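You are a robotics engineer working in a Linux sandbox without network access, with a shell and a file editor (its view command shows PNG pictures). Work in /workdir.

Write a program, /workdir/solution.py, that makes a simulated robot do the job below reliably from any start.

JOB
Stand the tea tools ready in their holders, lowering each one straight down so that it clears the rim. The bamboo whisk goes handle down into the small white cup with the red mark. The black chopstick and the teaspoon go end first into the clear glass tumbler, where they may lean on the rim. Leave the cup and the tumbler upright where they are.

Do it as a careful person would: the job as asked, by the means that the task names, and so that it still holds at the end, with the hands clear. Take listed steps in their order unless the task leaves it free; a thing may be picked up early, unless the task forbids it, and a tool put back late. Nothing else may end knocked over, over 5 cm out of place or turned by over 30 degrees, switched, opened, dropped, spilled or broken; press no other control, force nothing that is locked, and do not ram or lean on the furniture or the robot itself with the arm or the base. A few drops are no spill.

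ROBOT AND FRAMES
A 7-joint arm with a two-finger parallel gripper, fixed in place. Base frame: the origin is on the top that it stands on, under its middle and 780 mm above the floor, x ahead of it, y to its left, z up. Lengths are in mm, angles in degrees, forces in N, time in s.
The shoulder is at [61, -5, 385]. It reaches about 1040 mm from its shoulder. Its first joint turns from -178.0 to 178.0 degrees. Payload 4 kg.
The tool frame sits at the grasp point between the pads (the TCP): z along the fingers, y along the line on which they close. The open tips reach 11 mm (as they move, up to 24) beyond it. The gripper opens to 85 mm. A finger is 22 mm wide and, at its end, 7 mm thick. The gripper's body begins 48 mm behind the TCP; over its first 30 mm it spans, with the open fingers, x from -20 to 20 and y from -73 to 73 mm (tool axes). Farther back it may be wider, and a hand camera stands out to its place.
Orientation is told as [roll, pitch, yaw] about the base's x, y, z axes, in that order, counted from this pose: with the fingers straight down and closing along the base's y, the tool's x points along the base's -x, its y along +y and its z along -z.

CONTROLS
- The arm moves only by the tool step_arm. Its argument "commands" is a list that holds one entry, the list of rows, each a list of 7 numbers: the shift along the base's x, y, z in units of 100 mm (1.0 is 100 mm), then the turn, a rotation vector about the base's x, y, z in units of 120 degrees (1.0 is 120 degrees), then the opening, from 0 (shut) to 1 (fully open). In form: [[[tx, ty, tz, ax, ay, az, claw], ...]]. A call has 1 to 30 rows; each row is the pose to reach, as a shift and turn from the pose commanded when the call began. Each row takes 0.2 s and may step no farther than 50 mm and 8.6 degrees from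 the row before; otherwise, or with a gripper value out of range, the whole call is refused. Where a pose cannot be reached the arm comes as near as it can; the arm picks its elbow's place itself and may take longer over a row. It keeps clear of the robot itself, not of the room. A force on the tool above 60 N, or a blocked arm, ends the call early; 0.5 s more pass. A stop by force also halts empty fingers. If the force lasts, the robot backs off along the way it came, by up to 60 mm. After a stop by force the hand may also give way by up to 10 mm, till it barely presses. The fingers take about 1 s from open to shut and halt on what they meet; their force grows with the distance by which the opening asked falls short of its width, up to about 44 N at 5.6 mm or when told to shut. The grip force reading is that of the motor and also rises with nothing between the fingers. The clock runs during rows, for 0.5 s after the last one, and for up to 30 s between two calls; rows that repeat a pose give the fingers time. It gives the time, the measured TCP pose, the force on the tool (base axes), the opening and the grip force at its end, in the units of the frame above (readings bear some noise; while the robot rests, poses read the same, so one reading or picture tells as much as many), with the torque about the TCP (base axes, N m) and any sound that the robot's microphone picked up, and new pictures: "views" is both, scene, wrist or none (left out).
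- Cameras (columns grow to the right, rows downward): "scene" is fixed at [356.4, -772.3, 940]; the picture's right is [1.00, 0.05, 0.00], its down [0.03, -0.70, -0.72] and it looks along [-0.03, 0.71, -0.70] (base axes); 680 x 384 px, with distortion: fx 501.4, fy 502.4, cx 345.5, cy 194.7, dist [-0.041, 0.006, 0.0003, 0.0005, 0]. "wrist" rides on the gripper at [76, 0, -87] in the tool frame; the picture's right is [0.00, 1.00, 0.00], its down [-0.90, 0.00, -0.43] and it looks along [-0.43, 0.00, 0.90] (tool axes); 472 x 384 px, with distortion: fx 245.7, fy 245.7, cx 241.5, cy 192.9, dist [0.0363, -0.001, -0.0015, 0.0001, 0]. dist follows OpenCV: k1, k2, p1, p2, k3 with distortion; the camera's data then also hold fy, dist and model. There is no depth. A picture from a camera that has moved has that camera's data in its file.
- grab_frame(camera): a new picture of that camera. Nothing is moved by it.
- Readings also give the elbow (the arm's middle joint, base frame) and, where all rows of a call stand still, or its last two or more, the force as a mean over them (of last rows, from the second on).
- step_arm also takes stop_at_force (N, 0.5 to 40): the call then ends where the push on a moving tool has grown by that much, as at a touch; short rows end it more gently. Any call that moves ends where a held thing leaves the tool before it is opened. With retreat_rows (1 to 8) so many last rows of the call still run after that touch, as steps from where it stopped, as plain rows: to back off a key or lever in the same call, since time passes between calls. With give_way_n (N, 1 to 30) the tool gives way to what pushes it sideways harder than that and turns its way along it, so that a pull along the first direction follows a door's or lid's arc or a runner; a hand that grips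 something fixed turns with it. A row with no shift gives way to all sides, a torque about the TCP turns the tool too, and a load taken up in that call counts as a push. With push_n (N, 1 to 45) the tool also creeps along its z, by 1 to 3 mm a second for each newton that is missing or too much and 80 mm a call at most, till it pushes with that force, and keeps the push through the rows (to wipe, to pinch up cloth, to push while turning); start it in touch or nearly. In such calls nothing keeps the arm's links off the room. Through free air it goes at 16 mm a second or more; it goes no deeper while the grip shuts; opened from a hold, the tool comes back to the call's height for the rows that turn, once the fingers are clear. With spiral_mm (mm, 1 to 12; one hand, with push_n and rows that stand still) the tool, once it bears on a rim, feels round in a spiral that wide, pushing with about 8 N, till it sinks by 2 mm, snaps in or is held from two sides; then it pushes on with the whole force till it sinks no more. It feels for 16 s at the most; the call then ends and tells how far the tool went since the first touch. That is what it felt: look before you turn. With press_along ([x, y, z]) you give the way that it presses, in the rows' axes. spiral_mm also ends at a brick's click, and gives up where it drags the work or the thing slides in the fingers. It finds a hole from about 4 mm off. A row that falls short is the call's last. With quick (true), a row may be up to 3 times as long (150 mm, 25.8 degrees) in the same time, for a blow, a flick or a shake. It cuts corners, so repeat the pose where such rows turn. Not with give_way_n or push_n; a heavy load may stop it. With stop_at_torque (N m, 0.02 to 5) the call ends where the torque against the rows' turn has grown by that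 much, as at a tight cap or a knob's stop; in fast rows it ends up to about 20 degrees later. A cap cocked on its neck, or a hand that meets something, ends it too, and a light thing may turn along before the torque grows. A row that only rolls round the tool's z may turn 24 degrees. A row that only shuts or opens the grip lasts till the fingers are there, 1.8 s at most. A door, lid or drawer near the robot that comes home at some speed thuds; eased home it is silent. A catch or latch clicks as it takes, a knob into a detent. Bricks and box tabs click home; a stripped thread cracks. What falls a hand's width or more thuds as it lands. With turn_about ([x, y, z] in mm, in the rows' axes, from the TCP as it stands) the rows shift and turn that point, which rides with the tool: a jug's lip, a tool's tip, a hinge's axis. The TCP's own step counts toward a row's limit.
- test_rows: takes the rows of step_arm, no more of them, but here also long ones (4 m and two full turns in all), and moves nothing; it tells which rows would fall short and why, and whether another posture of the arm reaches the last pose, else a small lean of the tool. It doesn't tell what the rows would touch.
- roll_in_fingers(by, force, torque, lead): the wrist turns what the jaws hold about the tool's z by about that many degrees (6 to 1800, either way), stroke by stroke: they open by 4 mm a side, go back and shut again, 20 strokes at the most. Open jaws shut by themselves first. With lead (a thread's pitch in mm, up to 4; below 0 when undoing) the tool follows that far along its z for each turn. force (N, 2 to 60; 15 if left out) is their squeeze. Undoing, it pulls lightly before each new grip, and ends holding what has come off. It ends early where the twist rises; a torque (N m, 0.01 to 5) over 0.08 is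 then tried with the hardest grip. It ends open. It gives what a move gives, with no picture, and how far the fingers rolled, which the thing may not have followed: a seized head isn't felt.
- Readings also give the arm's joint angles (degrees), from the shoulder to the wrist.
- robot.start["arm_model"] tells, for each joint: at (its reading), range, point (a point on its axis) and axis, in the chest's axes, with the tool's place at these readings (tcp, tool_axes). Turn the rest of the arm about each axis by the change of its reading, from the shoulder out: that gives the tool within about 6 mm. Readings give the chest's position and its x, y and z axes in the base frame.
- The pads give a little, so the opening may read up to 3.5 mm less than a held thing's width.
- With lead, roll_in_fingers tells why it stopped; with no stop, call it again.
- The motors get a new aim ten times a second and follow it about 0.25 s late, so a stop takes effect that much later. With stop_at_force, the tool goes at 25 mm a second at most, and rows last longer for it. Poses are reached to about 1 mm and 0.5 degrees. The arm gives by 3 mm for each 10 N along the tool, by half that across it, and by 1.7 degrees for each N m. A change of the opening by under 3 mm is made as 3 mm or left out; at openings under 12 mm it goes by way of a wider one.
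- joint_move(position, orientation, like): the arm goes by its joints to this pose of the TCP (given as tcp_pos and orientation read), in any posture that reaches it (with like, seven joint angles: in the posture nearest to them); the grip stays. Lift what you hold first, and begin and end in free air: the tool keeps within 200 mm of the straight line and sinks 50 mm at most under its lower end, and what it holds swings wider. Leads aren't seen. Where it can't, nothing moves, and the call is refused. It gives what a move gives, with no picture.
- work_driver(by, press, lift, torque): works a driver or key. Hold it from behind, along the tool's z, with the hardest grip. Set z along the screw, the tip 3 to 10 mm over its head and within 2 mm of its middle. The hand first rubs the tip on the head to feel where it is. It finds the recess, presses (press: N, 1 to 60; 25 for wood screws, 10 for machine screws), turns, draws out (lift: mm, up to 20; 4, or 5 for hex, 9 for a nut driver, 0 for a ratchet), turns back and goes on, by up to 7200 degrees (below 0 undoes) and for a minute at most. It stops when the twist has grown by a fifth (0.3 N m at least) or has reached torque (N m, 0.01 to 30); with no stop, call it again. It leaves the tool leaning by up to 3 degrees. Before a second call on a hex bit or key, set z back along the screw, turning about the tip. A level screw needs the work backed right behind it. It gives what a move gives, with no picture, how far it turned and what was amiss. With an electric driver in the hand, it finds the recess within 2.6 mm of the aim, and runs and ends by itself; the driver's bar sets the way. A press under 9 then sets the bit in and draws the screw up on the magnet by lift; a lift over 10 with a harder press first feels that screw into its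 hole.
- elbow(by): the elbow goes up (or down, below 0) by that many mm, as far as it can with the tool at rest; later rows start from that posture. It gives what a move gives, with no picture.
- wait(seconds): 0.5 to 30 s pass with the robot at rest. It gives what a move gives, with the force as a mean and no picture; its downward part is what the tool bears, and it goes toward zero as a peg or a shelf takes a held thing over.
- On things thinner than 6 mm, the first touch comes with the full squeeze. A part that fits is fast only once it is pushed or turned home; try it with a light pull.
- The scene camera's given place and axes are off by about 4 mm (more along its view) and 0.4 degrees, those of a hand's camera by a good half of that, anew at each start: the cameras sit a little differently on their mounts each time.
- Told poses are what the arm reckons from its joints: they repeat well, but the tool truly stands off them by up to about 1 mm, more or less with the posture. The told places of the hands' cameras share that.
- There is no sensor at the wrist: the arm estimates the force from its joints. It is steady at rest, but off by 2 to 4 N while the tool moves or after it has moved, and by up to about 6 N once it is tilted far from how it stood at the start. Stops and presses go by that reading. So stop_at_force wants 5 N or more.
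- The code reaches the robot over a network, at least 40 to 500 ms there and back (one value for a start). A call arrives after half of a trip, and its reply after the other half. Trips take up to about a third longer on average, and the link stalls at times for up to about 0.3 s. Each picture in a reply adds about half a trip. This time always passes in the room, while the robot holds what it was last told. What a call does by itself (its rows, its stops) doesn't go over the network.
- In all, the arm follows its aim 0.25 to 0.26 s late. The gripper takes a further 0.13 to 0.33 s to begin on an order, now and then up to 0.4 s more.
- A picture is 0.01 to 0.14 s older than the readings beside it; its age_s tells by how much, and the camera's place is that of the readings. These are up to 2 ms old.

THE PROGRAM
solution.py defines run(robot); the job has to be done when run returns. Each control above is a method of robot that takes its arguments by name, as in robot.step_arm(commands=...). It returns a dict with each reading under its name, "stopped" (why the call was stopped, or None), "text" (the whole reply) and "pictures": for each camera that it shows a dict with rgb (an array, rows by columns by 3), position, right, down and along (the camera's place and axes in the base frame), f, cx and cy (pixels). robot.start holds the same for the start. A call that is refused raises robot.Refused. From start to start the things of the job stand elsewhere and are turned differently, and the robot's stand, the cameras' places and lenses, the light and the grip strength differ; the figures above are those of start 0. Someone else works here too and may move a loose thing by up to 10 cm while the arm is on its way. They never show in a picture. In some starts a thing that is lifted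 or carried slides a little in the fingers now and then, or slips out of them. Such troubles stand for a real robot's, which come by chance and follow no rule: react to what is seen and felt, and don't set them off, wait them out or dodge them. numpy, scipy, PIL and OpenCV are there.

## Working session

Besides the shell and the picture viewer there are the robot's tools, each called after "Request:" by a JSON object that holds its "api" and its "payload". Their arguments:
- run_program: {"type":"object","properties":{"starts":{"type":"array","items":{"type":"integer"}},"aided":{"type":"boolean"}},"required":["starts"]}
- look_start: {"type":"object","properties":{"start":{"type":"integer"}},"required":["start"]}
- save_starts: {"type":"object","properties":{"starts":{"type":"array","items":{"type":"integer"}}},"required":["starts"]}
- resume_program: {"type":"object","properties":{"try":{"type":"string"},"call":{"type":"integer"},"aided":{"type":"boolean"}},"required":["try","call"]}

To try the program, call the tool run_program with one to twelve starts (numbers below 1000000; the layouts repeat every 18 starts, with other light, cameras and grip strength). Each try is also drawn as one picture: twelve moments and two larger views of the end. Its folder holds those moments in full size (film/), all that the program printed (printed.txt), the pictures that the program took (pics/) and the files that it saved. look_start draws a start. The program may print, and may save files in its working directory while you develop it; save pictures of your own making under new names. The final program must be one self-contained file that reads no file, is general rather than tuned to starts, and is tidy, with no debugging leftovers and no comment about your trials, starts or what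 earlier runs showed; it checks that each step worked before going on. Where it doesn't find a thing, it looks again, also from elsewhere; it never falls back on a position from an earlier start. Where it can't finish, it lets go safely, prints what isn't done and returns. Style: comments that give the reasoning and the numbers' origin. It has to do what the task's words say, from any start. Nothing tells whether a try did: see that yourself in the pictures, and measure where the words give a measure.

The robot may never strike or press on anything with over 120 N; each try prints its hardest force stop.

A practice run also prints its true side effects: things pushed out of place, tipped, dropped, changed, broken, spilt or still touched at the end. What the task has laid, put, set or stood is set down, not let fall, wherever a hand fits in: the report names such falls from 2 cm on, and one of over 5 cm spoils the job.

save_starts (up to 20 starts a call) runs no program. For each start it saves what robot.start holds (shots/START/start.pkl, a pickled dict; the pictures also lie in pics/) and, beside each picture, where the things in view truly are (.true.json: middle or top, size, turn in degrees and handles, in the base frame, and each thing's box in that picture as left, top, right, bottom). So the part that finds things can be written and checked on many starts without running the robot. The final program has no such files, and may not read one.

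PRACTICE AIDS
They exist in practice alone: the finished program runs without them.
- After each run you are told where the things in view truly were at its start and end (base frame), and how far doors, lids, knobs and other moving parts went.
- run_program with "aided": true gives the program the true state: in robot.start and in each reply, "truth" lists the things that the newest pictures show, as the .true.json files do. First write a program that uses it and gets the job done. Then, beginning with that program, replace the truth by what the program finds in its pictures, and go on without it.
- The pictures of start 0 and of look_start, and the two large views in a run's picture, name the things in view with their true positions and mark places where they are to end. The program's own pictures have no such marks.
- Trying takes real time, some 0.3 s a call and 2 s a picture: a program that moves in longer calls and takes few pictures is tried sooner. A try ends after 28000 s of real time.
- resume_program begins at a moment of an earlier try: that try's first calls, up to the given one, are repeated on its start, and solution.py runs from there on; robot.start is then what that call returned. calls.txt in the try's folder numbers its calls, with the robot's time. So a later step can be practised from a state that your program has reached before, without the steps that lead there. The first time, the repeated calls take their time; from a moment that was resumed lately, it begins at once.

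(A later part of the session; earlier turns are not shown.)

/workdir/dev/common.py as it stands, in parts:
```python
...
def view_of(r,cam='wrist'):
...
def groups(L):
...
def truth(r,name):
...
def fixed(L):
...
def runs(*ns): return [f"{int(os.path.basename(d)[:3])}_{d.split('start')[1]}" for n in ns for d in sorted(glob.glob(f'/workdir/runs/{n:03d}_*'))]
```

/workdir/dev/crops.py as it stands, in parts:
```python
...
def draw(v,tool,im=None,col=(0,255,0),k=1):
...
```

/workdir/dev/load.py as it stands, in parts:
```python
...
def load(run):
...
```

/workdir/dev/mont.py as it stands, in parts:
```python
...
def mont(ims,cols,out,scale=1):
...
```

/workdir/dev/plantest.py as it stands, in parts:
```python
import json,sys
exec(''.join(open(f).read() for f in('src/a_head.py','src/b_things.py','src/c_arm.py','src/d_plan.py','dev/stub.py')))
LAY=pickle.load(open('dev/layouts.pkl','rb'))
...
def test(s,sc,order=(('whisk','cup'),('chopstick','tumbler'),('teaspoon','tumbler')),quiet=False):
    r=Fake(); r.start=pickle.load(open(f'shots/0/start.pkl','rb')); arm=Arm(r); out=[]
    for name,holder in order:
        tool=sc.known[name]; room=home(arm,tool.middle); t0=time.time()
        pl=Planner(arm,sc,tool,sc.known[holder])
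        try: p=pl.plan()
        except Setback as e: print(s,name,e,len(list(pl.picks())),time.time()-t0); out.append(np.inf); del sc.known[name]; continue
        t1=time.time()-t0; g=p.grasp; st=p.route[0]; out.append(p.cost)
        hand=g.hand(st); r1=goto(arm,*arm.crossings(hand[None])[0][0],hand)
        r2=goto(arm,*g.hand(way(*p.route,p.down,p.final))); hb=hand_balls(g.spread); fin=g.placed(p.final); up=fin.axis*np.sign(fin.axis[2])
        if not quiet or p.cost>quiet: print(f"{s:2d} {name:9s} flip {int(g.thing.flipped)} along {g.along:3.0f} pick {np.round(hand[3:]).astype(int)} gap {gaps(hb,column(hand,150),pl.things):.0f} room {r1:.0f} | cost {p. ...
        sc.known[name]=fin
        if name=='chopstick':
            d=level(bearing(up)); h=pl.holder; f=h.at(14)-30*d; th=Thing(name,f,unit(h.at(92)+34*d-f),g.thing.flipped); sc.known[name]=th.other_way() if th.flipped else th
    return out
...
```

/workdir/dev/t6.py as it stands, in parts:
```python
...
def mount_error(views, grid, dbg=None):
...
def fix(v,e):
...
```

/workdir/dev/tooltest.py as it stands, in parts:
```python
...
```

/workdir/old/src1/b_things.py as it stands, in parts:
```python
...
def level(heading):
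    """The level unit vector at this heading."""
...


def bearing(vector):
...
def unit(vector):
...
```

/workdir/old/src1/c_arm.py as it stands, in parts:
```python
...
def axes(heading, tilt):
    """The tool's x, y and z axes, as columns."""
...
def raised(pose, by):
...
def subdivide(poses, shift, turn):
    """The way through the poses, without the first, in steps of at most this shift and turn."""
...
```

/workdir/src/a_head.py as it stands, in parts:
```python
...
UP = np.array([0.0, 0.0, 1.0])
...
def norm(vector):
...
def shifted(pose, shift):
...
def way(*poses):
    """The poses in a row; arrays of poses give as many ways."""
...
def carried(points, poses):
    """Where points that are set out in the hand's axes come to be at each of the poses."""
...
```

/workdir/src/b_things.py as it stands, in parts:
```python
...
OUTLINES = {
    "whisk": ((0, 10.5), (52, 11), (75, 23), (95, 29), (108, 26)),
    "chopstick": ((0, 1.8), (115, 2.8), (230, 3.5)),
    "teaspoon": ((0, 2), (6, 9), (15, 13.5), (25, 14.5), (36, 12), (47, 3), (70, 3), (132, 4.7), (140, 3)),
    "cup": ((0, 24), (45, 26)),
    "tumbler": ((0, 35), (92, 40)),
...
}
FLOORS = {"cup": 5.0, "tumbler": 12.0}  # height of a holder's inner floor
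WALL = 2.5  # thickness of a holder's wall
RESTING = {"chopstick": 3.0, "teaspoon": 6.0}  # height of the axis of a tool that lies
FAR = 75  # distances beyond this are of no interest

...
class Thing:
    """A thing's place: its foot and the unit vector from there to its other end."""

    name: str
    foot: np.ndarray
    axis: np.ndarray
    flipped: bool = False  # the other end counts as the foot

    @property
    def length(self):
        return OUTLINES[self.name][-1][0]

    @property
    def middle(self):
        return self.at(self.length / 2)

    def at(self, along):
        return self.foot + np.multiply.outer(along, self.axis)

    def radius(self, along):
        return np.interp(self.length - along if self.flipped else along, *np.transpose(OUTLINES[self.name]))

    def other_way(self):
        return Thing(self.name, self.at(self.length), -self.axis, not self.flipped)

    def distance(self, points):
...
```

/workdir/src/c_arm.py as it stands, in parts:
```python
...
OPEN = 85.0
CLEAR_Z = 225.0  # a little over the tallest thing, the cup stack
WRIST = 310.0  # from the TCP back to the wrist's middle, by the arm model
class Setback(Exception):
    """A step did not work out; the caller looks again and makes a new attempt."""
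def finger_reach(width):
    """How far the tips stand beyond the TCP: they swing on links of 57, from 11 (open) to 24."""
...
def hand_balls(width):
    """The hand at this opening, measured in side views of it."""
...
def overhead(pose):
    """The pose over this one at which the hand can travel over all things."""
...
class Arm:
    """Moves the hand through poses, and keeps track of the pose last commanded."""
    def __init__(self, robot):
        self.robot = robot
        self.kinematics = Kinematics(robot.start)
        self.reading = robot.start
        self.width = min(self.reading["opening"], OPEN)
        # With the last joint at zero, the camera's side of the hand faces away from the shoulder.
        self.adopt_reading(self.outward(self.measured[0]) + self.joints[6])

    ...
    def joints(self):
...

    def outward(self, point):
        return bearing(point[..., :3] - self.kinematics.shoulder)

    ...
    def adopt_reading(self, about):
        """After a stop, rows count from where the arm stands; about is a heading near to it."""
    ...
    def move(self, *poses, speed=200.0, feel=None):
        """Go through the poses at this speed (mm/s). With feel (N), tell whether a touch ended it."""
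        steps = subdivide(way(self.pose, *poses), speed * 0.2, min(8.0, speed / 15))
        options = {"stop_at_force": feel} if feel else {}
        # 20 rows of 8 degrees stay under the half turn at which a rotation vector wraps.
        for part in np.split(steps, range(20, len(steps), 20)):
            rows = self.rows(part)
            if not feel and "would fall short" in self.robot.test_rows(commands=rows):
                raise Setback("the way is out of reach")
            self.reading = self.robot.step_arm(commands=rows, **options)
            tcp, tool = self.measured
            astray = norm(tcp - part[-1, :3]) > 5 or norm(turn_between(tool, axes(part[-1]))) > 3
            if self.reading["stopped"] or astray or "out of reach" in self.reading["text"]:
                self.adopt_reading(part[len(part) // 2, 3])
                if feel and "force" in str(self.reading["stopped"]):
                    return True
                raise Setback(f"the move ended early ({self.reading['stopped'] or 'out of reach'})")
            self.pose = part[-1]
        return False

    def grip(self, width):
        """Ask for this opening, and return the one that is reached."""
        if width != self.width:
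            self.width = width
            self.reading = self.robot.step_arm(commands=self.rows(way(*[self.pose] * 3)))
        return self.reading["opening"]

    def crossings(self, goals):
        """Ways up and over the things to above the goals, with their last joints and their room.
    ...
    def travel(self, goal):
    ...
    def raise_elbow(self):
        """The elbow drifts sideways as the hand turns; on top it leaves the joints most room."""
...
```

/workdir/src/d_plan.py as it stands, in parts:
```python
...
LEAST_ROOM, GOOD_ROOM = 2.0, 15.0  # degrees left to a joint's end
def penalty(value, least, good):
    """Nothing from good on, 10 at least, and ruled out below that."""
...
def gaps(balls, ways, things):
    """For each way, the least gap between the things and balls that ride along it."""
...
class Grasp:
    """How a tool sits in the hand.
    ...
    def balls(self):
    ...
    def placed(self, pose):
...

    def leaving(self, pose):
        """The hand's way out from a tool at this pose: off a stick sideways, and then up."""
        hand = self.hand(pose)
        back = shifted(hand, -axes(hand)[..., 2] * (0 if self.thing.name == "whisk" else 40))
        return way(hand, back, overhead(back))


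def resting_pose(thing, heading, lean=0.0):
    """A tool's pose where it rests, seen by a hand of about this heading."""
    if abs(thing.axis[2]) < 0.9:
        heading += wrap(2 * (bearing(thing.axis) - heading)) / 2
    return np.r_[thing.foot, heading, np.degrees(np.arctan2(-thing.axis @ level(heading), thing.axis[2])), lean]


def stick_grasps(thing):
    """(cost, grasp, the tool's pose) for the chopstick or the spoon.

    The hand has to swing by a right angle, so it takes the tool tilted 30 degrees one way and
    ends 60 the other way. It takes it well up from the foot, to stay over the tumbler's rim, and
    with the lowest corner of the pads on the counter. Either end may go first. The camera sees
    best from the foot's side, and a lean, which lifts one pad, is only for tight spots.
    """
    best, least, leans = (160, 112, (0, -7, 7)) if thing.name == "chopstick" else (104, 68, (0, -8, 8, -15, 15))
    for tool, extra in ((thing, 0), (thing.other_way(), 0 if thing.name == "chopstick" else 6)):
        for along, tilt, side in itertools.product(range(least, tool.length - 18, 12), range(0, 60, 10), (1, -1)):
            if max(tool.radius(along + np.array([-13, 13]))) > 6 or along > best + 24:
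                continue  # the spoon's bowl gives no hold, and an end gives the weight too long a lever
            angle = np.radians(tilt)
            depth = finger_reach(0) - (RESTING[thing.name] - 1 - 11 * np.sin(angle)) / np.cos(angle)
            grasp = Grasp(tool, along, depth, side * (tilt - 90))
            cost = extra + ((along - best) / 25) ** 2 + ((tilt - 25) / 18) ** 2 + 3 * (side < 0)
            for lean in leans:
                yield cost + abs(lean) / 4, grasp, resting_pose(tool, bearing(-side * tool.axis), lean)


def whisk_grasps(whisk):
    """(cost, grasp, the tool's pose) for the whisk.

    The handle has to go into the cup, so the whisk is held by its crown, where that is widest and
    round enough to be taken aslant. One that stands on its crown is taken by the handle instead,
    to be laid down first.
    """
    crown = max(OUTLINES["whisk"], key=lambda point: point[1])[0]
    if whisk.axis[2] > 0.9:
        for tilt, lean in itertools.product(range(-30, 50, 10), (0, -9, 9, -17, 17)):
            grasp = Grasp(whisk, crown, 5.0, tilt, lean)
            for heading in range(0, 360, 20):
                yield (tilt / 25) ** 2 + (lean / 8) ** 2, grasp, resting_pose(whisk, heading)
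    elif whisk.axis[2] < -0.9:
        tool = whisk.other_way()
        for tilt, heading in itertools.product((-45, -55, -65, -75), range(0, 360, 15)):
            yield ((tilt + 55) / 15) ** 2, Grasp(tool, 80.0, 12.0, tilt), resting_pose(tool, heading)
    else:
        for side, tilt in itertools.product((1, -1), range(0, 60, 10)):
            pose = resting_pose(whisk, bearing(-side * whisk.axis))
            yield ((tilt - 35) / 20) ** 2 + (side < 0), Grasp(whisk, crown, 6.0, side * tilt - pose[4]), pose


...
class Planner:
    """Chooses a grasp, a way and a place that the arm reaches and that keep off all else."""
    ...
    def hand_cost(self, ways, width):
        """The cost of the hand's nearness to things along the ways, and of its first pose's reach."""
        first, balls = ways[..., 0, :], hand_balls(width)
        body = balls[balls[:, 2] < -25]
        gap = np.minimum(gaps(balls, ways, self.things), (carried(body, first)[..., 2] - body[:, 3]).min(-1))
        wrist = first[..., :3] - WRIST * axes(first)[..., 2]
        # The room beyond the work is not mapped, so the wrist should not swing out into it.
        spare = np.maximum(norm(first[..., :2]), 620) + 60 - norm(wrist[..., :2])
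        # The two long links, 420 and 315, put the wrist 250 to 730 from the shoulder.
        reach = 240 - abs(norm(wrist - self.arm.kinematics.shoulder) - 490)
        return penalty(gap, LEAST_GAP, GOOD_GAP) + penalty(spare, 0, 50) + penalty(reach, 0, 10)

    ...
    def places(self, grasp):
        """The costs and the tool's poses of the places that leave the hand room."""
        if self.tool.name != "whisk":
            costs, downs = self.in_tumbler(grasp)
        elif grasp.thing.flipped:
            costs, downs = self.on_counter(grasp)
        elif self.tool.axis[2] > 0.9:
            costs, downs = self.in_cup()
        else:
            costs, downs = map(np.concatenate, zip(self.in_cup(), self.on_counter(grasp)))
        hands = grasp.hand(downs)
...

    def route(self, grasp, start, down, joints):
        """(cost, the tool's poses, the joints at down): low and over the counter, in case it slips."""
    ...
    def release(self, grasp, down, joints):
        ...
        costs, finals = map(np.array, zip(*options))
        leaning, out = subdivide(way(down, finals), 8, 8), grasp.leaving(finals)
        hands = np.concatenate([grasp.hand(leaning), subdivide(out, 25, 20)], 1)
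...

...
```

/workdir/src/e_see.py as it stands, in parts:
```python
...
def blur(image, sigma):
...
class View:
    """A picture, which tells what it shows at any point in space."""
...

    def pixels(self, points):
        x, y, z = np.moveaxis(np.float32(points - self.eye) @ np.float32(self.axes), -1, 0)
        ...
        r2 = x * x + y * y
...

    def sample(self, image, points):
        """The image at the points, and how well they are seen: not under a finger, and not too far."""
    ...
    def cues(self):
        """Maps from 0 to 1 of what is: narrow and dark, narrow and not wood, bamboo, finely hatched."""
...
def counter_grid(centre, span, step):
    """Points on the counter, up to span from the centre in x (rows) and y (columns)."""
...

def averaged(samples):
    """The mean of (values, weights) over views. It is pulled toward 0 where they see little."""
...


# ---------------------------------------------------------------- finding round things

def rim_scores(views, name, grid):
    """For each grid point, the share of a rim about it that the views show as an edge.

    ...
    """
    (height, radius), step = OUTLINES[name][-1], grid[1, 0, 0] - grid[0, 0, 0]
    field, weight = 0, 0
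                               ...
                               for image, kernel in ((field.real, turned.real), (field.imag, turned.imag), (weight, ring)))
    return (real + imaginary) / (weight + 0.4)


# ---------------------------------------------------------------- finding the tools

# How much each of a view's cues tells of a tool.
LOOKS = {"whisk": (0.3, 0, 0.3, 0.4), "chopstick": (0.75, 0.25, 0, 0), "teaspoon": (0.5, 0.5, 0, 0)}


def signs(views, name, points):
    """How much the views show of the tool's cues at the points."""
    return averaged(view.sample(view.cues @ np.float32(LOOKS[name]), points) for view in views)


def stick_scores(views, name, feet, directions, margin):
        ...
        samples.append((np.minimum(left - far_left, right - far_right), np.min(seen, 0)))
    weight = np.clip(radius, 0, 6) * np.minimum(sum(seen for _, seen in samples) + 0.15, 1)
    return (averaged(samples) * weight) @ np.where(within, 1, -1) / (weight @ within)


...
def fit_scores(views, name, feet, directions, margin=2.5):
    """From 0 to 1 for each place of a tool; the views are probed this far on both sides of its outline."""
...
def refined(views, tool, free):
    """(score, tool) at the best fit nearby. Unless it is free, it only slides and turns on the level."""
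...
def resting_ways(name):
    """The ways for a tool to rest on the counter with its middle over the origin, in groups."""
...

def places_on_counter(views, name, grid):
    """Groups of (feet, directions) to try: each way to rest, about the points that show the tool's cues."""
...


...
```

```bash
cd /workdir/dev && export OMP_NUM_THREADS=1 OPENBLAS_NUM_THREADS=1 && cat > t8.py <<'E'
from t6 import *
from tooltest import err
for run in runs(2,3,4,5,9):
    try: L=load(run)
    except Exception as e: print(run,'x'); continue
    last={}; out=[]
    for r in L:
        for n in('whisk','chopstick','teaspoon','cup','tumbler'):
            t=truth(r,n) if 'truth' in r else None
            if t:
                c=np.array(t.get('centre',t.get('top')),float)
                if n in last and norm(c-last[n])>10 and not(n in r.get('tag','') and r['tag'].split()[0] in('lifted','above','check')): out.append(f"{n[:5]} {norm(c-last[n]):.0f}@{r.get('tag')}")
                last[n]=c
    print(run,out[:7])
ims=[]
for run in runs(9):
    L=load(run); G=groups(L); F=fixed(L)
    V=[view_of(r) for tag,rs in G for r in rs if tag.split()[0] in('survey','look')][:16]
    e=mount_error(V,counter_grid((480,0),540,2))
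    for tag,rs in G:
        k,n=(tag.split()+[''])[:2]
        if k not in('gripped','lifted','above'): continue
        r=rs[0]; v=view_of(r); fix(v,e); t=truth(r,n); s=''
        if n=='whisk' and t:
            c=np.array(t['centre'],float)
            if t['tilt']<30:
                sc,f=refined([v],Thing(n,c-54*UP+[4,-3,3],UP),True); s=f"fit {sc:.2f} {(f.middle-c).round(1)} tilt {np.degrees(np.arccos(f.axis[2])):.1f}/{t['tilt']}"
        if k=='above':
            h='cup' if n=='whisk' else 'tumbler'; g=counter_grid(F[h][0],160,2); S=rim_scores([v],h,g); m=norm(g-F[h][0])<10
            s+=f" {h} {S[m].max():.2f} else {S[~m].max():.2f}"
            im=draw(v,Thing(h,F[h][0],UP))
            if 'fit' in s: im=draw(v,f,im,(0,0,255))
            ims.append(im)
        if s: print(run,tag,s)
mont(ims[:12],4,'v.png',.75)
E
python3 t8.py
```

```text
2_0 ['whisk 40@', 'tumbl 34@']
3_18 ['tumbl 34@', 'tumbl 34@']
4_18 ['whisk 67@', 'whisk 124@', 'whisk 55@', 'tumbl 34@']
5_18 ['tumbl 34@survey', 'tumbl 34@survey', 'whisk 41@hover whisk', 'whisk 57@close whisk', 'whisk 21@close whisk', 'tumbl 34@look chopstick', 'tumbl 34@hover chopstick']
9_37 ['tumbl 34@survey', 'tumbl 34@survey', 'tumbl 34@look cup', 'tumbl 34@look whisk', 'whisk 65@hover whisk', 'whisk 14@close whisk', 'whisk 30@gripped whisk']
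9_39 ['tumbl 34@survey', 'tumbl 34@survey', 'tumbl 34@look cup', 'tumbl 34@look whisk', 'tumbl 34@look whisk', 'whisk 62@hover whisk', 'whisk 35@close whisk']
9_41 ['tumbl 34@survey', 'tumbl 34@survey', 'tumbl 34@survey', 'whisk 29@gripped whisk', 'tumbl 34@look tumbler', 'tumbl 34@look chopstick', 'tumbl 34@look chopstick']
9_43 ['tumbl 34@survey', 'tumbl 34@survey', 'whisk 30@gripped whisk', 'tumbl 34@check whisk', 'tumbl 34@look tumbler', 'tumbl 34@look chopstick', 'tumbl 34@close chopstick']
9_46 ['tumbl 34@survey', 'tumbl 34@survey', 'tumbl 34@survey', 'tumbl 34@look cup', 'tumbl 34@look whisk', 'tumbl 34@look whisk', 'whisk 107@hover whisk']
9_49 ['tumbl 34@survey', 'tumbl 34@survey', 'tumbl 34@survey', 'whisk 30@gripped whisk', 'tumbl 34@look tumbler', 'tumbl 34@look chopstick', 'tumbl 34@look chopstick']
9_37 above whisk  cup 0.95 else 0.62
9_37 above chopstick  tumbler 0.57 else 0.43
9_39 above chopstick  tumbler 0.00 else 0.31
9_39 above teaspoon  tumbler 0.00 else 0.35
9_41 gripped whisk fit 0.32 [-1.5 -4.9  5.7] tilt 6.0/0
9_41 lifted whisk fit 0.42 [-2.4 -4.6  7.5] tilt 7.1/0
9_41 above whisk fit 0.34 [-1.2 -6.   4.7] tilt 7.1/0 cup 0.27 else 0.47
9_41 above chopstick  tumbler -0.00 else 0.41
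9_41 above teaspoon  tumbler -0.00 else 0.27
9_43 gripped whisk fit 0.57 [-0.1  0.6 12. ] tilt 2.6/0
9_43 lifted whisk fit 0.56 [-0.1  1.1  8.9] tilt 1.8/0
9_43 above whisk fit 0.44 [-0.6  0.3 10.6] tilt 3.5/0 cup 0.45 else 0.41
9_43 above chopstick  tumbler 0.00 else 0.37
9_43 above teaspoon  tumbler -0.00 else 0.33
9_46 above chopstick  tumbler 0.00 else 0.30
9_46 above teaspoon  tumbler 0.00 else 0.39
9_49 gripped whisk fit 0.49 [ 0.7 -4.4  5.6] tilt 0.9/1
9_49 lifted whisk fit 0.57 [ 1.1 -4.1  7.9] tilt 2.7/1
9_49 above whisk fit 0.40 [ 1.5 -1.7  6. ] tilt 1.4/5 cup 0.26 else 0.42
9_49 above chopstick  tumbler 0.00 else 0.39
9_49 above teaspoon  tumbler 0.00 else 0.36
```

View /workdir/dev/v.png

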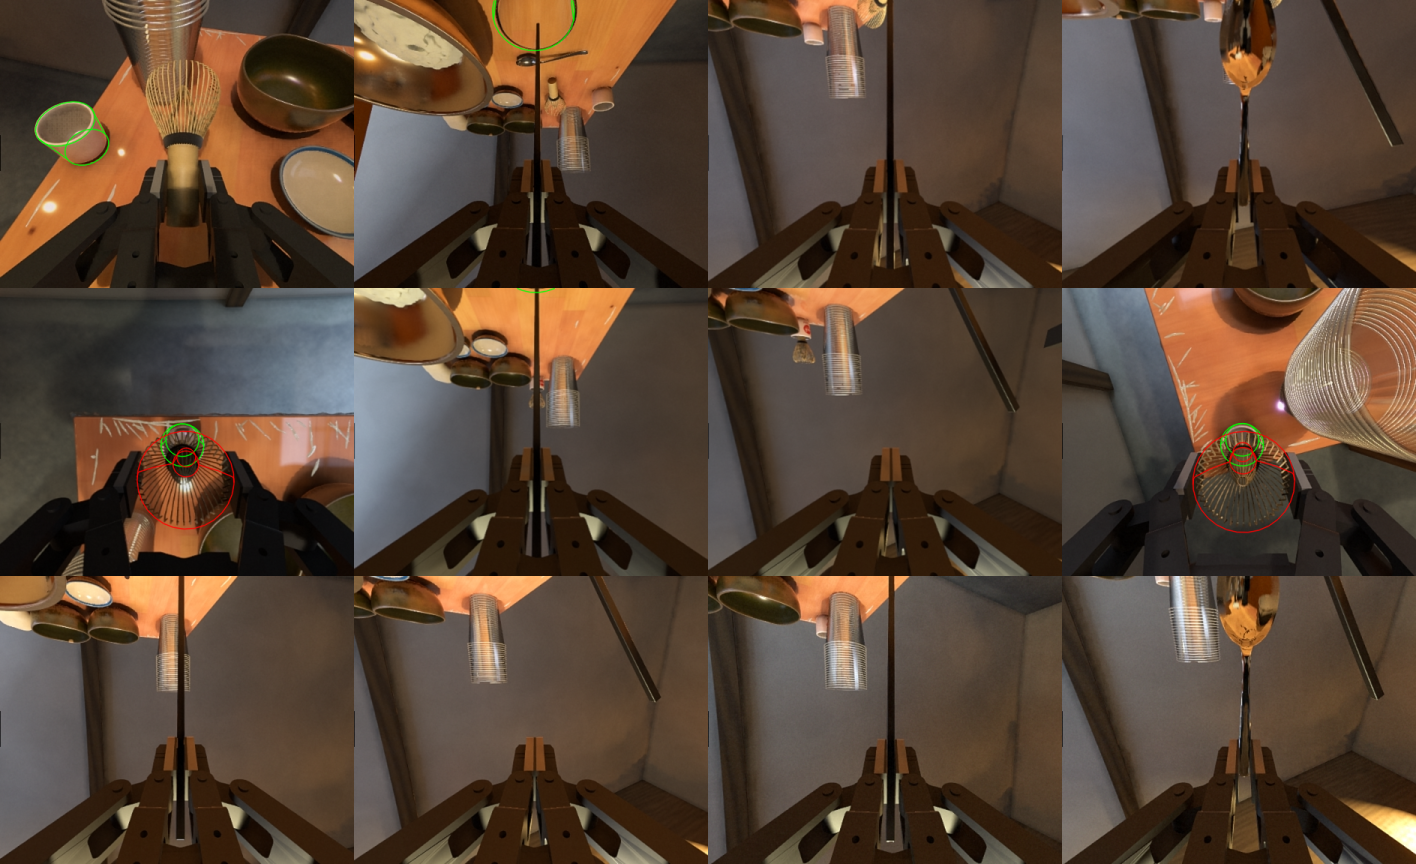

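```bash
cd /workdir && export OMP_NUM_THREADS=1 OPENBLAS_NUM_THREADS=1 && python3 - <<'E'
def sub(f,a,b,n=1):
    s=open(f).read(); assert s.count(a)>=1,(f,a); open(f,'w').write(s.replace(a,b))
f='src/e_see.py'
sub(f,'''    def pixels(self, points):''','''    def remount(self, error):
        """Allow for a camera that sits off its told place by this shift and turn, in its own axes."""
        self.eye = self.eye + self.axes @ error[:3]
        self.axes = self.axes @ Rotation.from_rotvec(error[3:], degrees=True).as_matrix()

    def pixels(self, points):''')
sub(f,'''# ---------------------------------------------------------------- finding round things
''','''def mount_error(views, grid):
    """The shift and turn of the hand camera at which the views agree best on marks in the wood."""
    def flattened(view):
        light, seen = view.sample(np.log(view.rgb[..., 1] + 10), grid)
        wood = blur((abs(view.sample(view.hue, grid)[0]) < 0.15) & (seen > 0.15), 5) > 0.8
        return view, np.uint8(128 + 127 * np.tanh(8 * (blur(light, 0.8) - blur(light, 4)))), wood

    def effect(view, points):
        """How the points seem to move on the counter with each of the error's six numbers."""
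        sight = (points - view.eye)[:, None]
        moves = np.concatenate([view.axes.T + 0 * sight, np.cross(np.radians(view.axes.T), sight)], 1)
        return (moves - sight * moves[..., 2:] / sight[..., 2:])[..., :2]

    effects, misses = [np.zeros((6, 2))], [np.zeros(2)]
    for (one, flat, wood), (other, other_flat, other_wood) in itertools.combinations(map(flattened, views), 2):
        marks = cv2.goodFeaturesToTrack(flat, 40, 0.01, 8, mask=np.uint8(wood & other_wood), blockSize=7)
        if marks is not None:
            found, good, _ = cv2.calcOpticalFlowPyrLK(flat, other_flat, marks, None, winSize=(17, 17), maxLevel=1)
            columns, rows = marks[good > 0].astype(int).T
            effects.extend(effect(one, grid[rows, columns]) - effect(other, grid[rows, columns]))
            misses.extend((found - marks)[good > 0][:, ::-1] * spacing(grid))
    effects, misses, error = np.array(effects), np.array(misses), np.zeros(6)
    prior = np.diag(10 / np.repeat([2.5, 0.25], 3) ** 2)  # the error's told size, with the weight of 10 marks
    for tolerance in np.geomspace(8, 0.8, 15):  # glints and shadows wander, and drop out as this narrows
        trust = 1 / (1 + (norm(error @ effects - misses) / tolerance) ** 2) ** 2
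        error = np.linalg.solve(np.einsum("n,nik,njk", trust, effects, effects) + prior,
                                np.einsum("n,nik,nk", trust, effects, misses))
    return error


# ---------------------------------------------------------------- finding round things
''')
sub(f,'''def averaged(samples):''','''def spacing(grid):
    return grid[1, 0, 0] - grid[0, 0, 0]


def averaged(samples):''')
sub(f,"OUTLINES[name][-1], grid[1, 0, 0] - grid[0, 0, 0]","OUTLINES[name][-1], spacing(grid)")
sub(f,'''    return (real + imaginary) / (weight + 0.4)
''','''    return (real + imaginary) / (weight + 0.4)


def rim_fits(views, name, grid, others):
    """(score, thing) for the places that look most like its rim, best first, and clear of the others."""
    scores, radius = rim_scores(views, name, grid), OUTLINES[name][-1][1]
    smooth = blur(scores, 2 / spacing(grid))  # a rim has two edges, which gives the score a flat top
    for other in others:
        smooth[other.beside(grid) < 0.6 * radius] = 0
    while True:
        best = np.unravel_index(smooth.argmax(), smooth.shape)
        yield scores[best], Thing(name, grid[best], UP)
        smooth[norm(grid - grid[best]) < 1.8 * radius] = 0
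''')
sub(f,'''    weight = np.clip(radius, 0, 6) * np.minimum(sum(seen for _, seen in samples) + 0.15, 1)
    return (averaged(samples) * weight) @ np.where(within, 1, -1) / (weight @ within)
''','''    # Thick parts count more, which tells a chopstick's ends apart. A spoon needs both bowl and handle.
    weight = np.minimum(radius, 6) * np.minimum(sum(seen for _, seen in samples) + 0.15, 1)
    parts = np.transpose([along < 46, along > 46] if name == "teaspoon" else [np.isfinite(along)])
    scores = (averaged(samples) * weight * np.where(within, 1, -1)) @ parts / ((weight * within) @ parts)
    return (scores.mean(1) + scores.min(1)) / 2
''')
s=open(f).read()
i=s.index('def places_on_counter')
s=s[:i]+'''def places_on_counter(views, name, grid, allowed):
    """Groups of (feet, directions) to try: each way to rest, about the points that show the tool's cues."""
    for group in resting_ways(name):
        shown = signs(views, name, grid + group[0].middle) * allowed
        # A crest either way keeps a line's whole length, but only the middle of a blot.
        shown *= (shown == ndimage.maximum_filter(shown, (1, 5))) | (shown == ndimage.maximum_filter(shown, (5, 1)))
        spots = grid.reshape(-1, 3)[np.argsort(-shown, axis=None)[:500]]
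        feet, directions = np.array([(tool.foot, tool.axis) for tool in group]).swapaxes(0, 1)
        yield (spots[:, None] + feet).reshape(-1, 3), np.tile(directions, (len(spots), 1))


def places_in_holder(name, holder):
    """(feet, directions) to try: from the holder's floor through its mouth, and for a stick either way up."""
    def disc(height):
        reach = holder.radius(height) - WALL - OUTLINES[name][0][1]
        points = counter_grid((0, 0), 36, 6).reshape(-1, 3)
        return holder.at(height) + points[norm(points) < reach]

    feet, mouths = np.array(list(itertools.product(disc(FLOORS[holder.name]), disc(holder.length)))).swapaxes(0, 1)
    directions = unit(mouths - feet)
    if name == "whisk":
        return feet, directions
    return np.vstack([feet, feet + OUTLINES[name][-1][0] * directions]), np.vstack([directions, -directions])


def best_fits(views, name, feet, directions, free):
    """(score, tool) for the best few of these places that lie apart, each fitted closely."""
    cores = feet[:, None] + OUTLINES[name][-1][0] * np.linspace(0.05, 0.95, 12)[:, None] * directions[:, None]
    batches = np.array_split(cores, len(cores) // 20000 + 1)  # OpenCV's limit on rows
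    keep = np.argsort(-np.concatenate([signs(views, name, batch).mean(1) for batch in batches]))[:1000]
    feet, directions = feet[keep], directions[keep]
    scores = fit_scores(views, name, feet, directions, margin=4)
    for _ in range(4):
        best = scores.argmax()
        yield refined(views, Thing(name, feet[best], directions[best]), free)
        scores[(norm(feet - feet[best]) < 30) & (directions @ directions[best] > 0.95)] = -np.inf


'''
open(f,'w').write(s)

f='src/b_things.py'
sub(f,'''    def other_way(self):''','''    def beside(self, points):
        """How far the points are from an upright vessel, seen from above."""
        return norm((points - self.foot)[..., :2]) - self.radius(self.length)

    def other_way(self):''')
sub(f,'''    def at(self, along):''','''    @property
    def plumb(self):
        """On either end: a whisk topples from 14 degrees on, so one that leans less will settle upright."""
        return abs(self.axis[2]) > np.cos(np.radians(13))

    def at(self, along):''')
sub(f,'''FLOORS = {''','''HOLDERS = {"whisk": "cup", "chopstick": "tumbler", "teaspoon": "tumbler"}  # the job, in its order
FLOORS = {''')

f='src/c_arm.py'
sub(f,"CLEAR_Z = 225.0  # a little over the tallest thing, the cup stack","CLEAR_Z = 240.0  # over the tallest things: the cup stack, and the chopstick once it is in the tumbler")
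sub(f,'''        self.width = min(self.reading["opening"], OPEN)
''','''        self.width = min(self.reading["opening"], OPEN)
        self.trail = []  # the poses passed since the fingers last moved
''')
sub(f,'''                self.adopt_reading(part[len(part) // 2, 3])
''','''                self.adopt_reading(part[len(part) // 2, 3])
                self.trail.extend(part[:abs(part - self.pose).sum(1).argmin()])
''')
sub(f,'''            self.pose = part[-1]
''','''            self.pose = part[-1]
            self.trail.extend(part)
''')
sub(f,'''        """Ask for this opening, and return the one that is reached."""
        if width != self.width:
            self.width = width
            self.reading = self.robot.step_arm(commands=self.rows(way(*[self.pose] * 3)))
        return self.reading["opening"]
''','''        if width != self.width:
            self.width, self.trail = width, [self.pose]
            self.reading = self.robot.step_arm(commands=self.rows(way(*[self.pose] * 3)))
''')
sub(f,'''    def outward(self, point):''','''    @property
    def holding(self):
        """Whether something keeps the fingers from the opening that was asked."""
        return self.reading["opening"] > self.width + 1

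    def outward(self, point):''')

f='src/d_plan.py'
sub(f,'''    if abs(thing.axis[2]) < 0.9:''','''    if not thing.plumb:''')
sub(f,'''    if whisk.axis[2] > 0.9:''','''    if whisk.plumb and whisk.axis[2] > 0:''')
sub(f,'''    elif whisk.axis[2] < -0.9:''','''    elif whisk.plumb:''')
sub(f,'''        elif self.tool.axis[2] > 0.9:''','''        elif self.tool.plumb:''')
s=open(f).read()
i=s.index('    best, least, leans ='); j=s.index('def whisk_grasps')
s=s[:i]+'''    best, least = (160, 112) if thing.name == "chopstick" else (92, 68)
    for tool, extra in ((thing, 0), (thing.other_way(), 1 if thing.name == "chopstick" else 6)):
        for along, tilt, side in itertools.product(range(least, best + 25, 12), range(0, 60, 10), (1, -1)):
            if max(tool.radius(along + np.array([-13, 13]))) > 6:
                continue  # the spoon's bowl gives no hold
            angle = np.radians(tilt)
            depth = finger_reach(0) - (RESTING[thing.name] - 11 * np.sin(angle)) / np.cos(angle)
            grasp = Grasp(tool, along, depth, side * (tilt - 90))
            cost = extra + ((along - best) / 25) ** 2 + ((tilt - 25) / 18) ** 2 + 3 * (side < 0)
            waist = np.interp(norm(tool.at(along + 10 * side) - thing.foot), *np.transpose(WAISTS[thing.name]))
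            for lean in (0, -5, 5, -10, 10, -15, 15):
                # Leaning, the hand rests on the outer edge of one open finger, 21 from the other pad when shut.
                bite = penalty(waist - 21 * abs(np.sin(np.radians(lean))), 0.5, 4)
                yield cost + bite + abs(lean) / 5, grasp, resting_pose(tool, bearing(-side * tool.axis), lean)


'''+s[j:]
open(f,'w').write(s)
sub(f,'''        body = balls[balls[:, 2] < -25]
        gap = np.minimum(gaps(balls, ways, self.things), (carried(body, first)[..., 2] - body[:, 3]).min(-1))
''','''        body = balls[balls[:, 2] < -25]
        # Flat things such as gloves, up to 16 high, are not mapped: all behind the fingers stays over that.
        over = carried(body, first)[..., 2] - body[:, 3] - 16 * (body[:, 2] < -80)
        gap = np.minimum(gaps(balls, ways, self.things), over.min(-1))
''')
sub('src/b_things.py','''FAR = 75''','''# (distance from the foot, height) that the pads must get under to hold a tool that lies; a spoon arches.
WAISTS = {"chopstick": OUTLINES["chopstick"], "teaspoon": ((55, 9.5), (128, 0))}
FAR = 75''')
E
cat > src/g_look.py <<'E'
# ---------------------------------------------------------------- looking around

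CAMERA = np.array([76.0, 0.0, -87.0])  # the hand camera's place in the hand's axes
# How many there are of each vessel, the largest first, as a small rim is easily seen within a large thing.
VESSELS = {"mixing bowl": 1, "cup stack": 1, "tea bowl": 2, "tumbler": 1, "dish": 2, "cup": 1}
# The score from which a close look counts as a find: about midway between a true fit and a chance one.
SURE = {"cup": 0.55, "tumbler": 0.55, "whisk": 0.2, "chopstick": 0.25, "teaspoon": 0.17}


def viewpoints(arm, blockers, target, eyes):
    """Poses to look at the target from, best first: in the open, and away from earlier eyes."""
    around, out, turn, tilt = np.array(list(itertools.product(
        range(0, 360, 30), (110, 190), range(-80, 81, 40), (0, 25)))).T
    eye = target * [1, 1, 0] + out[:, None] * level(around) + 360 * UP
    poses = np.c_[eye, arm.outward(eye) + turn, tilt, 0 * tilt]
    poses = shifted(poses, -axes(poses) @ CAMERA)
    # The picture's middle, above the fingers, lies from 0 to 32 degrees back and 22 aside.
    ahead, aside, depth = np.einsum("nij,ni->jn", axes(poses), target - eye)
    framed = (ahead < 0.02 * depth) & (ahead > -0.62 * depth) & (abs(aside) < 0.4 * depth)
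    poses, eye, out = poses[framed], eye[framed], out[framed]
    sights = np.linspace(target, eye, 30)
    clear = np.min([np.full(len(eye), FAR)] + [thing.distance(sights).min(0) for thing in blockers], 0)
    apart = np.min([np.full(len(eye), 180)] + [norm(eye - earlier) for earlier in eyes], 0)
    costs = (penalty(clear, 0, 45) + penalty(apart, 0, 180) + out / 40 + abs(poses - arm.pose)[:, 3:].sum(1) / 100
             + penalty(arm.crossings(poses)[2], LEAST_ROOM, GOOD_ROOM))
    return poses[np.argsort(costs)[:np.isfinite(costs).sum()]]


class Scene:
    """What is where, as far as the hand camera has shown."""

    def __init__(self, arm):
        self.arm = arm
        self.mount = np.zeros(6)
        self.grid = counter_grid((480, 0), 640, 2)  # all that the arm reaches ahead of it
        self.inland = np.zeros(self.grid.shape[:2])  # distance from the counter's edge
        self.sweep, self.obstacles, self.known = [], [], {}

    def things(self):
        return [*self.obstacles, *self.known.values()]

    def vessels(self, but=None):
        return [thing for thing in self.things() if thing.name in VESSELS and thing.name != but]

    def on_counter(self, points, margin=25):
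        cells = np.moveaxis((points - self.grid[0, 0])[..., :2], -1, 0) / spacing(self.grid)
        return ndimage.map_coordinates(self.inland, cells, order=0) > margin

    def free_spots(self, things, near):
        """Three spots near this point with room to lay the whisk down."""
        spots = counter_grid(near, 200, 20).reshape(-1, 3)
        room = np.min([thing.distance(spots + height * UP) for thing in things for height in (10, 50, 90)], 0)
        return spots[np.argsort(norm(spots - near) / 10 - room * self.on_counter(spots, 80))[:3]]

    def view(self):
        tcp, tool = self.arm.measured
        fingers = hand_balls(round(self.arm.reading["opening"]))
        fingers = fingers[fingers[:, 2] > -80]
        picture = self.arm.robot.grab_frame(camera="wrist")["pictures"]["wrist"]
        view = View(picture, np.c_[tcp + fingers[:, :3] @ tool.T, fingers[:, 3]])
        view.remount(self.mount)
        return view

    def view_from(self, poses):
        """A list with the view from the first of these poses that the arm gets to, if any."""
        for pose in poses:
            with suppress(Setback):
                self.arm.raise_elbow()
                self.arm.travel(pose)
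                return [self.view()]
        return []

    def look_at(self, target):
        views, blockers = [], [thing for thing in self.vessels() if thing.beside(target) > 0]
        for _ in range(3):
            views += self.view_from(viewpoints(self.arm, blockers, target, [view.eye for view in views])[:6])
        return views

    def survey(self):
        """Sweep the counter, true up the camera, and note where all things most likely are.

        The way back is higher, to take in tall and far things, and the hand is turned about on it,
        which turns the camera's error about as well and so lays it open.
        """
        arm, self.sweep = self.arm, []
        side = 1 if arm.joints[6] > 0 else -1
        for sense, radius, height, count in ((side, 440, 330, 7), (-side, 520, 420, 6)):
            for azimuth in sense * np.linspace(62, -62, count):
                place = (arm.kinematics.shoulder + radius * level(azimuth))[:2]
                self.sweep += self.view_from([np.r_[place, height, azimuth + 90 * sense, 0, 0]])
        if not self.sweep:
            raise Setback("the arm does not get to look around")
        error = mount_error(self.sweep, self.grid)
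        self.mount += error
        for view in self.sweep:
            view.remount(error)

        self.obstacles, self.known = [], {}
        for name, count in VESSELS.items():
            for score, thing in itertools.islice(rim_fits(self.sweep, name, self.grid, self.vessels()), count):
                if name in FLOORS:
                    self.known[name] = thing
                elif score > 0.3:
                    self.obstacles.append(thing)
        counter = averaged(view.sample(np.float32(view.hue < 0.2), self.grid) for view in self.sweep) > 0.4
        for thing in self.vessels():
            counter |= thing.beside(self.grid) < 0
        counter = ndimage.binary_fill_holes(ndimage.binary_closing(counter, iterations=8))
        self.inland = ndimage.distance_transform_edt(counter) * spacing(self.grid)
        for name in HOLDERS:
            self.known[name] = self.fits(self.sweep, name, self.grid)[0][1]

    def fits(self, views, name, grid):
        """(score, thing) for the places over this grid where the views may show it, best first."""
        if name in VESSELS:
            return list(itertools.islice(rim_fits(views, name, grid, self.vessels(but=name)), 4))
        allowed = self.on_counter(grid, 0) & np.all([thing.beside(grid) > -10 for thing in self.vessels()], 0)
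        fits = list(best_fits(views, name, *places_in_holder(name, self.known[HOLDERS[name]]), free=True))
        for places in places_on_counter(views, name, grid, allowed):
            fits += best_fits(views, name, *places, free=False)
        return sorted(fits, key=lambda fit: -fit[0])

    def guesses(self, name):
        """Where to look for a thing: where it should be, and then wherever a new sweep suggests."""
        yield self.known[name]
        self.survey()
        for _, thing in self.fits(self.sweep, name, self.grid)[:4]:
            yield thing

    def locate(self, name):
        """Find the thing as it is now, in close views from three sides."""
        for guess in self.guesses(name):
            for _ in range(2):  # a thing that shows off to one side gets a look of its own
                target = np.minimum(guess.middle, [np.inf, np.inf, 70])
                score, guess = self.fits(self.look_at(target), name, counter_grid(target, 200, 2))[0]
                LOG("look", name, score, guess)
                if score < SURE[name]:
                    break
                if norm((guess.middle - target)[:2]) < 70:
                    self.known[name] = guess
                    return guess
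        raise Setback(f"the {name} is nowhere to be seen")


E
cat > src/h_job.py <<'E'
# ---------------------------------------------------------------- the job

ATTEMPTS = 8  # moves for one tool; an upturned whisk alone may need three


def stands(tool, holder):
    """Whether the tool is in its holder: the whisk upright on its handle, a stick on either end."""
    low = tool.foot if tool.axis[2] > 0 else tool.at(tool.length)
    poised = tool.plumb and tool.axis[2] > 0 if tool.name == "whisk" else abs(tool.axis[2]) > 0.6
    return poised and holder.beside(low) < 5


def touch_down(arm, hand):
    """Lower the hand straight down to about this pose, and tell whether it touched within 10 of it."""
    if not arm.move(raised(hand, 10), speed=25, feel=7):
        # A stop takes effect 0.25 s late, so at this speed it presses about 3 N harder than asked.
        if not arm.move(raised(hand, -9), speed=4, feel=5):
            return False
    if arm.pose[2] > hand[2] + 15:
        raise Setback("something is in the way down")
    LOG("touch", arm.pose[2] - hand[2])
    arm.move(raised(arm.pose, 0.5), speed=10)
    return True


def take(arm, scene, grasp, start):
    """Come down on the tool and grip it. On the way, see that it is still there, and true up the aim."""
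    tool, planned = grasp.placed(start), grasp.hand(start)
    spot = norm(grasp.thing.at(grasp.along) - tool.foot)
    arm.travel(planned)
    arm.grip(grasp.spread)
    hand = planned
    for height in (100, 45):
        arm.move(raised(hand, height), speed=120)
        score, seen = refined([scene.view()], tool, free=False)
        shift = seen.at(spot) - tool.at(spot)
        if tool.name != "whisk":
            shift -= (shift @ seen.axis) * seen.axis  # a stick's ends may be out of view
        LOG("close", height, score, shift, seen.axis @ tool.axis)
        if score < 0.7 * SURE[tool.name] or norm(shift) > 7 or seen.axis @ tool.axis < 0.99:
            raise Setback("it is no longer where it was")
        hand = shifted(planned, shift)
    if tool.name == "whisk":
        if arm.move(hand, speed=25, feel=7):
            raise Setback("something is in the way down")
        arm.grip(grasp.width - 5)  # 10 to 15 N on the springy crown
    else:
        touch_down(arm, hand)
        arm.grip(0)
    LOG("grip", grasp.width)
    if not arm.holding or arm.reading["opening"] > grasp.width + 6:
        raise Setback("the fingers did not get a good hold of it")


def deliver(arm, plan):
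    """Bring the held tool over its place, lower it straight down till it stands, and lean it."""
    grasp = plan.grasp
    arm.move(raised(arm.pose, 30), speed=60)
    arm.move(*grasp.hand(plan.route[1:]), speed=120)
    LOG("above")
    if not arm.holding:
        raise Setback("it slipped out")
    if not touch_down(arm, grasp.hand(plan.down)) and grasp.thing.name != "whisk":
        raise Setback("the tumbler's floor is not there")
    if grasp.thing.name != "whisk":
        height = arm.pose[2] - grasp.hand(plan.down)[2] + 1.5
        arm.move(*grasp.hand(subdivide(raised(way(plan.down, plan.down, plan.final), height), 10, 4)), speed=60)
    LOG("placed")


def put_back(arm):
    """Take what is held back along the way it came, and set it down there."""
    first, *passed = arm.trail
    with suppress(Setback):
        arm.move(*[pose for pose in passed[::-1] if norm(pose[:3] - first[:3]) > 25], raised(first, 25), speed=100)
    with suppress(Setback):
        touch_down(arm, raised(arm.pose, first[2] - arm.pose[2]))


def let_go(arm, grasp):
    """Open the fingers, no wider than there is room for, and get the hand clear."""
    arm.grip(grasp.spread)
    LOG("open")
    with suppress(Setback):
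        arm.move(*grasp.leaving(arm.pose)[1:], speed=100)
    arm.move(overhead(arm.pose), speed=100)
    arm.grip(OPEN)  # wide open, the fingers hide least of the picture


def transfer(arm, scene, tool, holder):
    """One move of the tool: into its holder or, if it lies badly for that, to where it can be gripped anew."""
    arm.raise_elbow()
    plan = Planner(arm, scene, tool, holder).plan()
    LOG("plan", plan)
    try:
        take(arm, scene, plan.grasp, plan.route[0])
        try:
            deliver(arm, plan)
        except Setback:
            if arm.holding:
                put_back(arm)
            scene.known[tool.name] = replace(tool, foot=tool.foot + (arm.pose[:3] - tool.middle) * [1, 1, 0])
            raise
        scene.known[tool.name] = plan.grasp.placed(plan.final)
    finally:
        let_go(arm, plan.grasp)


def stand(arm, scene, name):
    """Work on one tool till a look shows it in its holder. Tell how many moves that took, or None."""
    for moves in range(ATTEMPTS + 1):
        try:
            tool = scene.locate(name)
            if stands(tool, scene.known[HOLDERS[name]]):
                return moves
            if moves < ATTEMPTS:
                transfer(arm, scene, tool, scene.locate(HOLDERS[name]))
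        except Setback as setback:
            print(f"{name}: {setback}")
    return None


def run(robot):
    arm = Arm(robot)
    scene = Scene(arm)
    scene.survey()
    moves = {name: stand(arm, scene, name) for name in HOLDERS}
    # Work on a later tool may have upset an earlier one.
    moves.update({name: stand(arm, scene, name) for name in HOLDERS if moves[name] is not None})
    for name, holder in HOLDERS.items():
        print(f"NOT DONE: the {name} is not in the {holder}." if moves[name] is None else f"The {name} is in the {holder}.")
E
python3 - <<'E'
def sub(f,a,b,n=1):
    s=open(f).read(); assert s.count(a)>=1,(f,a); open(f,'w').write(s.replace(a,b))
f='src/d_plan.py'
sub(f,'''    def leaving(self, pose):
        """The hand's way out from a tool at this pose: off a stick sideways, and then up."""
        hand = self.hand(pose)
''','''    def leaving(self, hand):
        """The hand's way out from this pose: backward off a stick, and then up."""
''')
sub(f,"grasp.leaving(finals)","grasp.leaving(grasp.hand(finals))")
sub('dev/plantest.py',"g.leaving(p.final)","g.leaving(g.hand(p.final))")
E
python3 dev/plantest.py $(seq 0 17) | cut -c1-150 | awk '{ if ($0 ~ /cost [0-9][0-9]/ || $0 !~ /cost/) print }'
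```

```text
 0 teaspoon  flip 0 along 104 pick [ 45 -20   0] gap 16 room 32 | cost 11.6 h 60 off 17 toolgap 10 lean 10>60 top 104 gap 25,20,12 room 19 t 1.9
 1 teaspoon  flip 0 along 116 pick [143   0   0] gap 25 room 23 | cost 13.3 h 60 off 17 toolgap 10 lean 19>-27 top 124 gap 25,23,16 room 23 t 2.7
 2 teaspoon  flip 0 along  92 pick [170  30   0] gap 25 room 19 | cost 12.2 h 60 off 17 toolgap 10 lean 10>-120 top 124 gap 25,16,6 room 13 t 2.7
 3 teaspoon  flip 1 along  80 pick [-58  40   0] gap 25 room 14 | cost 18.9 h -120 off 17 toolgap 11 lean 10>60 top 104 gap 25,10,3 room 14 t 1.6
 5 teaspoon  flip 0 along  92 pick [135 -30  10] gap 8 room 6 | cost 31.9 h 60 off 17 toolgap 10 lean 10>60 top 124 gap 25,16,6 room 6 t 1.4
 6 teaspoon  flip 0 along 116 pick [138   0   0] gap 16 room 15 | cost 13.7 h 60 off 17 toolgap 10 lean 19>-27 top 104 gap 25,23,16 room 15 t 2.1
 7 teaspoon  flip 0 along 104 pick [ 45 -20   0] gap 16 room 32 | cost 11.6 h 60 off 17 toolgap 10 lean 10>60 top 104 gap 25,20,12 room 24 t 1.7
 9 teaspoon  flip 0 along 104 pick [-122   10    0] gap 25 room 44 | cost 12.6 h -120 off 17 toolgap 10 lean 10>-120 top 124 gap 25,15,10 room 25 t 1.
10 teaspoon  flip 0 along 104 pick [44 10  0] gap 21 room 31 | cost 15.9 h -120 off 17 toolgap 10 lean 19>147 top 104 gap 25,15,6 room 19 t 1.8
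11 teaspoon  flip 0 along 104 pick [ 63 -20   0] gap 14 room 41 | cost 10.2 h 60 off 17 toolgap 9 lean 10>60 top 124 gap 25,20,12 room 27 t 1.9
13 whisk     flip 0 along  95 pick [20 40 17] gap 25 room 41 | cost 15.0 h -45 off 0 toolgap 30 lean 0>-0 top 157 gap 15,17,17 room 15 t 0.4
13 teaspoon  flip 0 along 116 pick [-25   0   0] gap 25 room 47 | cost 16.4 h 90 off 17 toolgap 2 lean 19>3 top 104 gap 25,21,16 room 16 t 2.0
16 teaspoon  flip 0 along 116 pick [156   0   0] gap 25 room 20 | cost 13.5 h 60 off 17 toolgap 10 lean 19>-27 top 104 gap 25,23,16 room 20 t 2.2
17 teaspoon  flip 0 along 104 pick [ 45 -20   0] gap 16 room 32 | cost 11.6 h 60 off 17 toolgap 10 lean 10>60 top 104 gap 25,20,12 room 22 t 2.0
```

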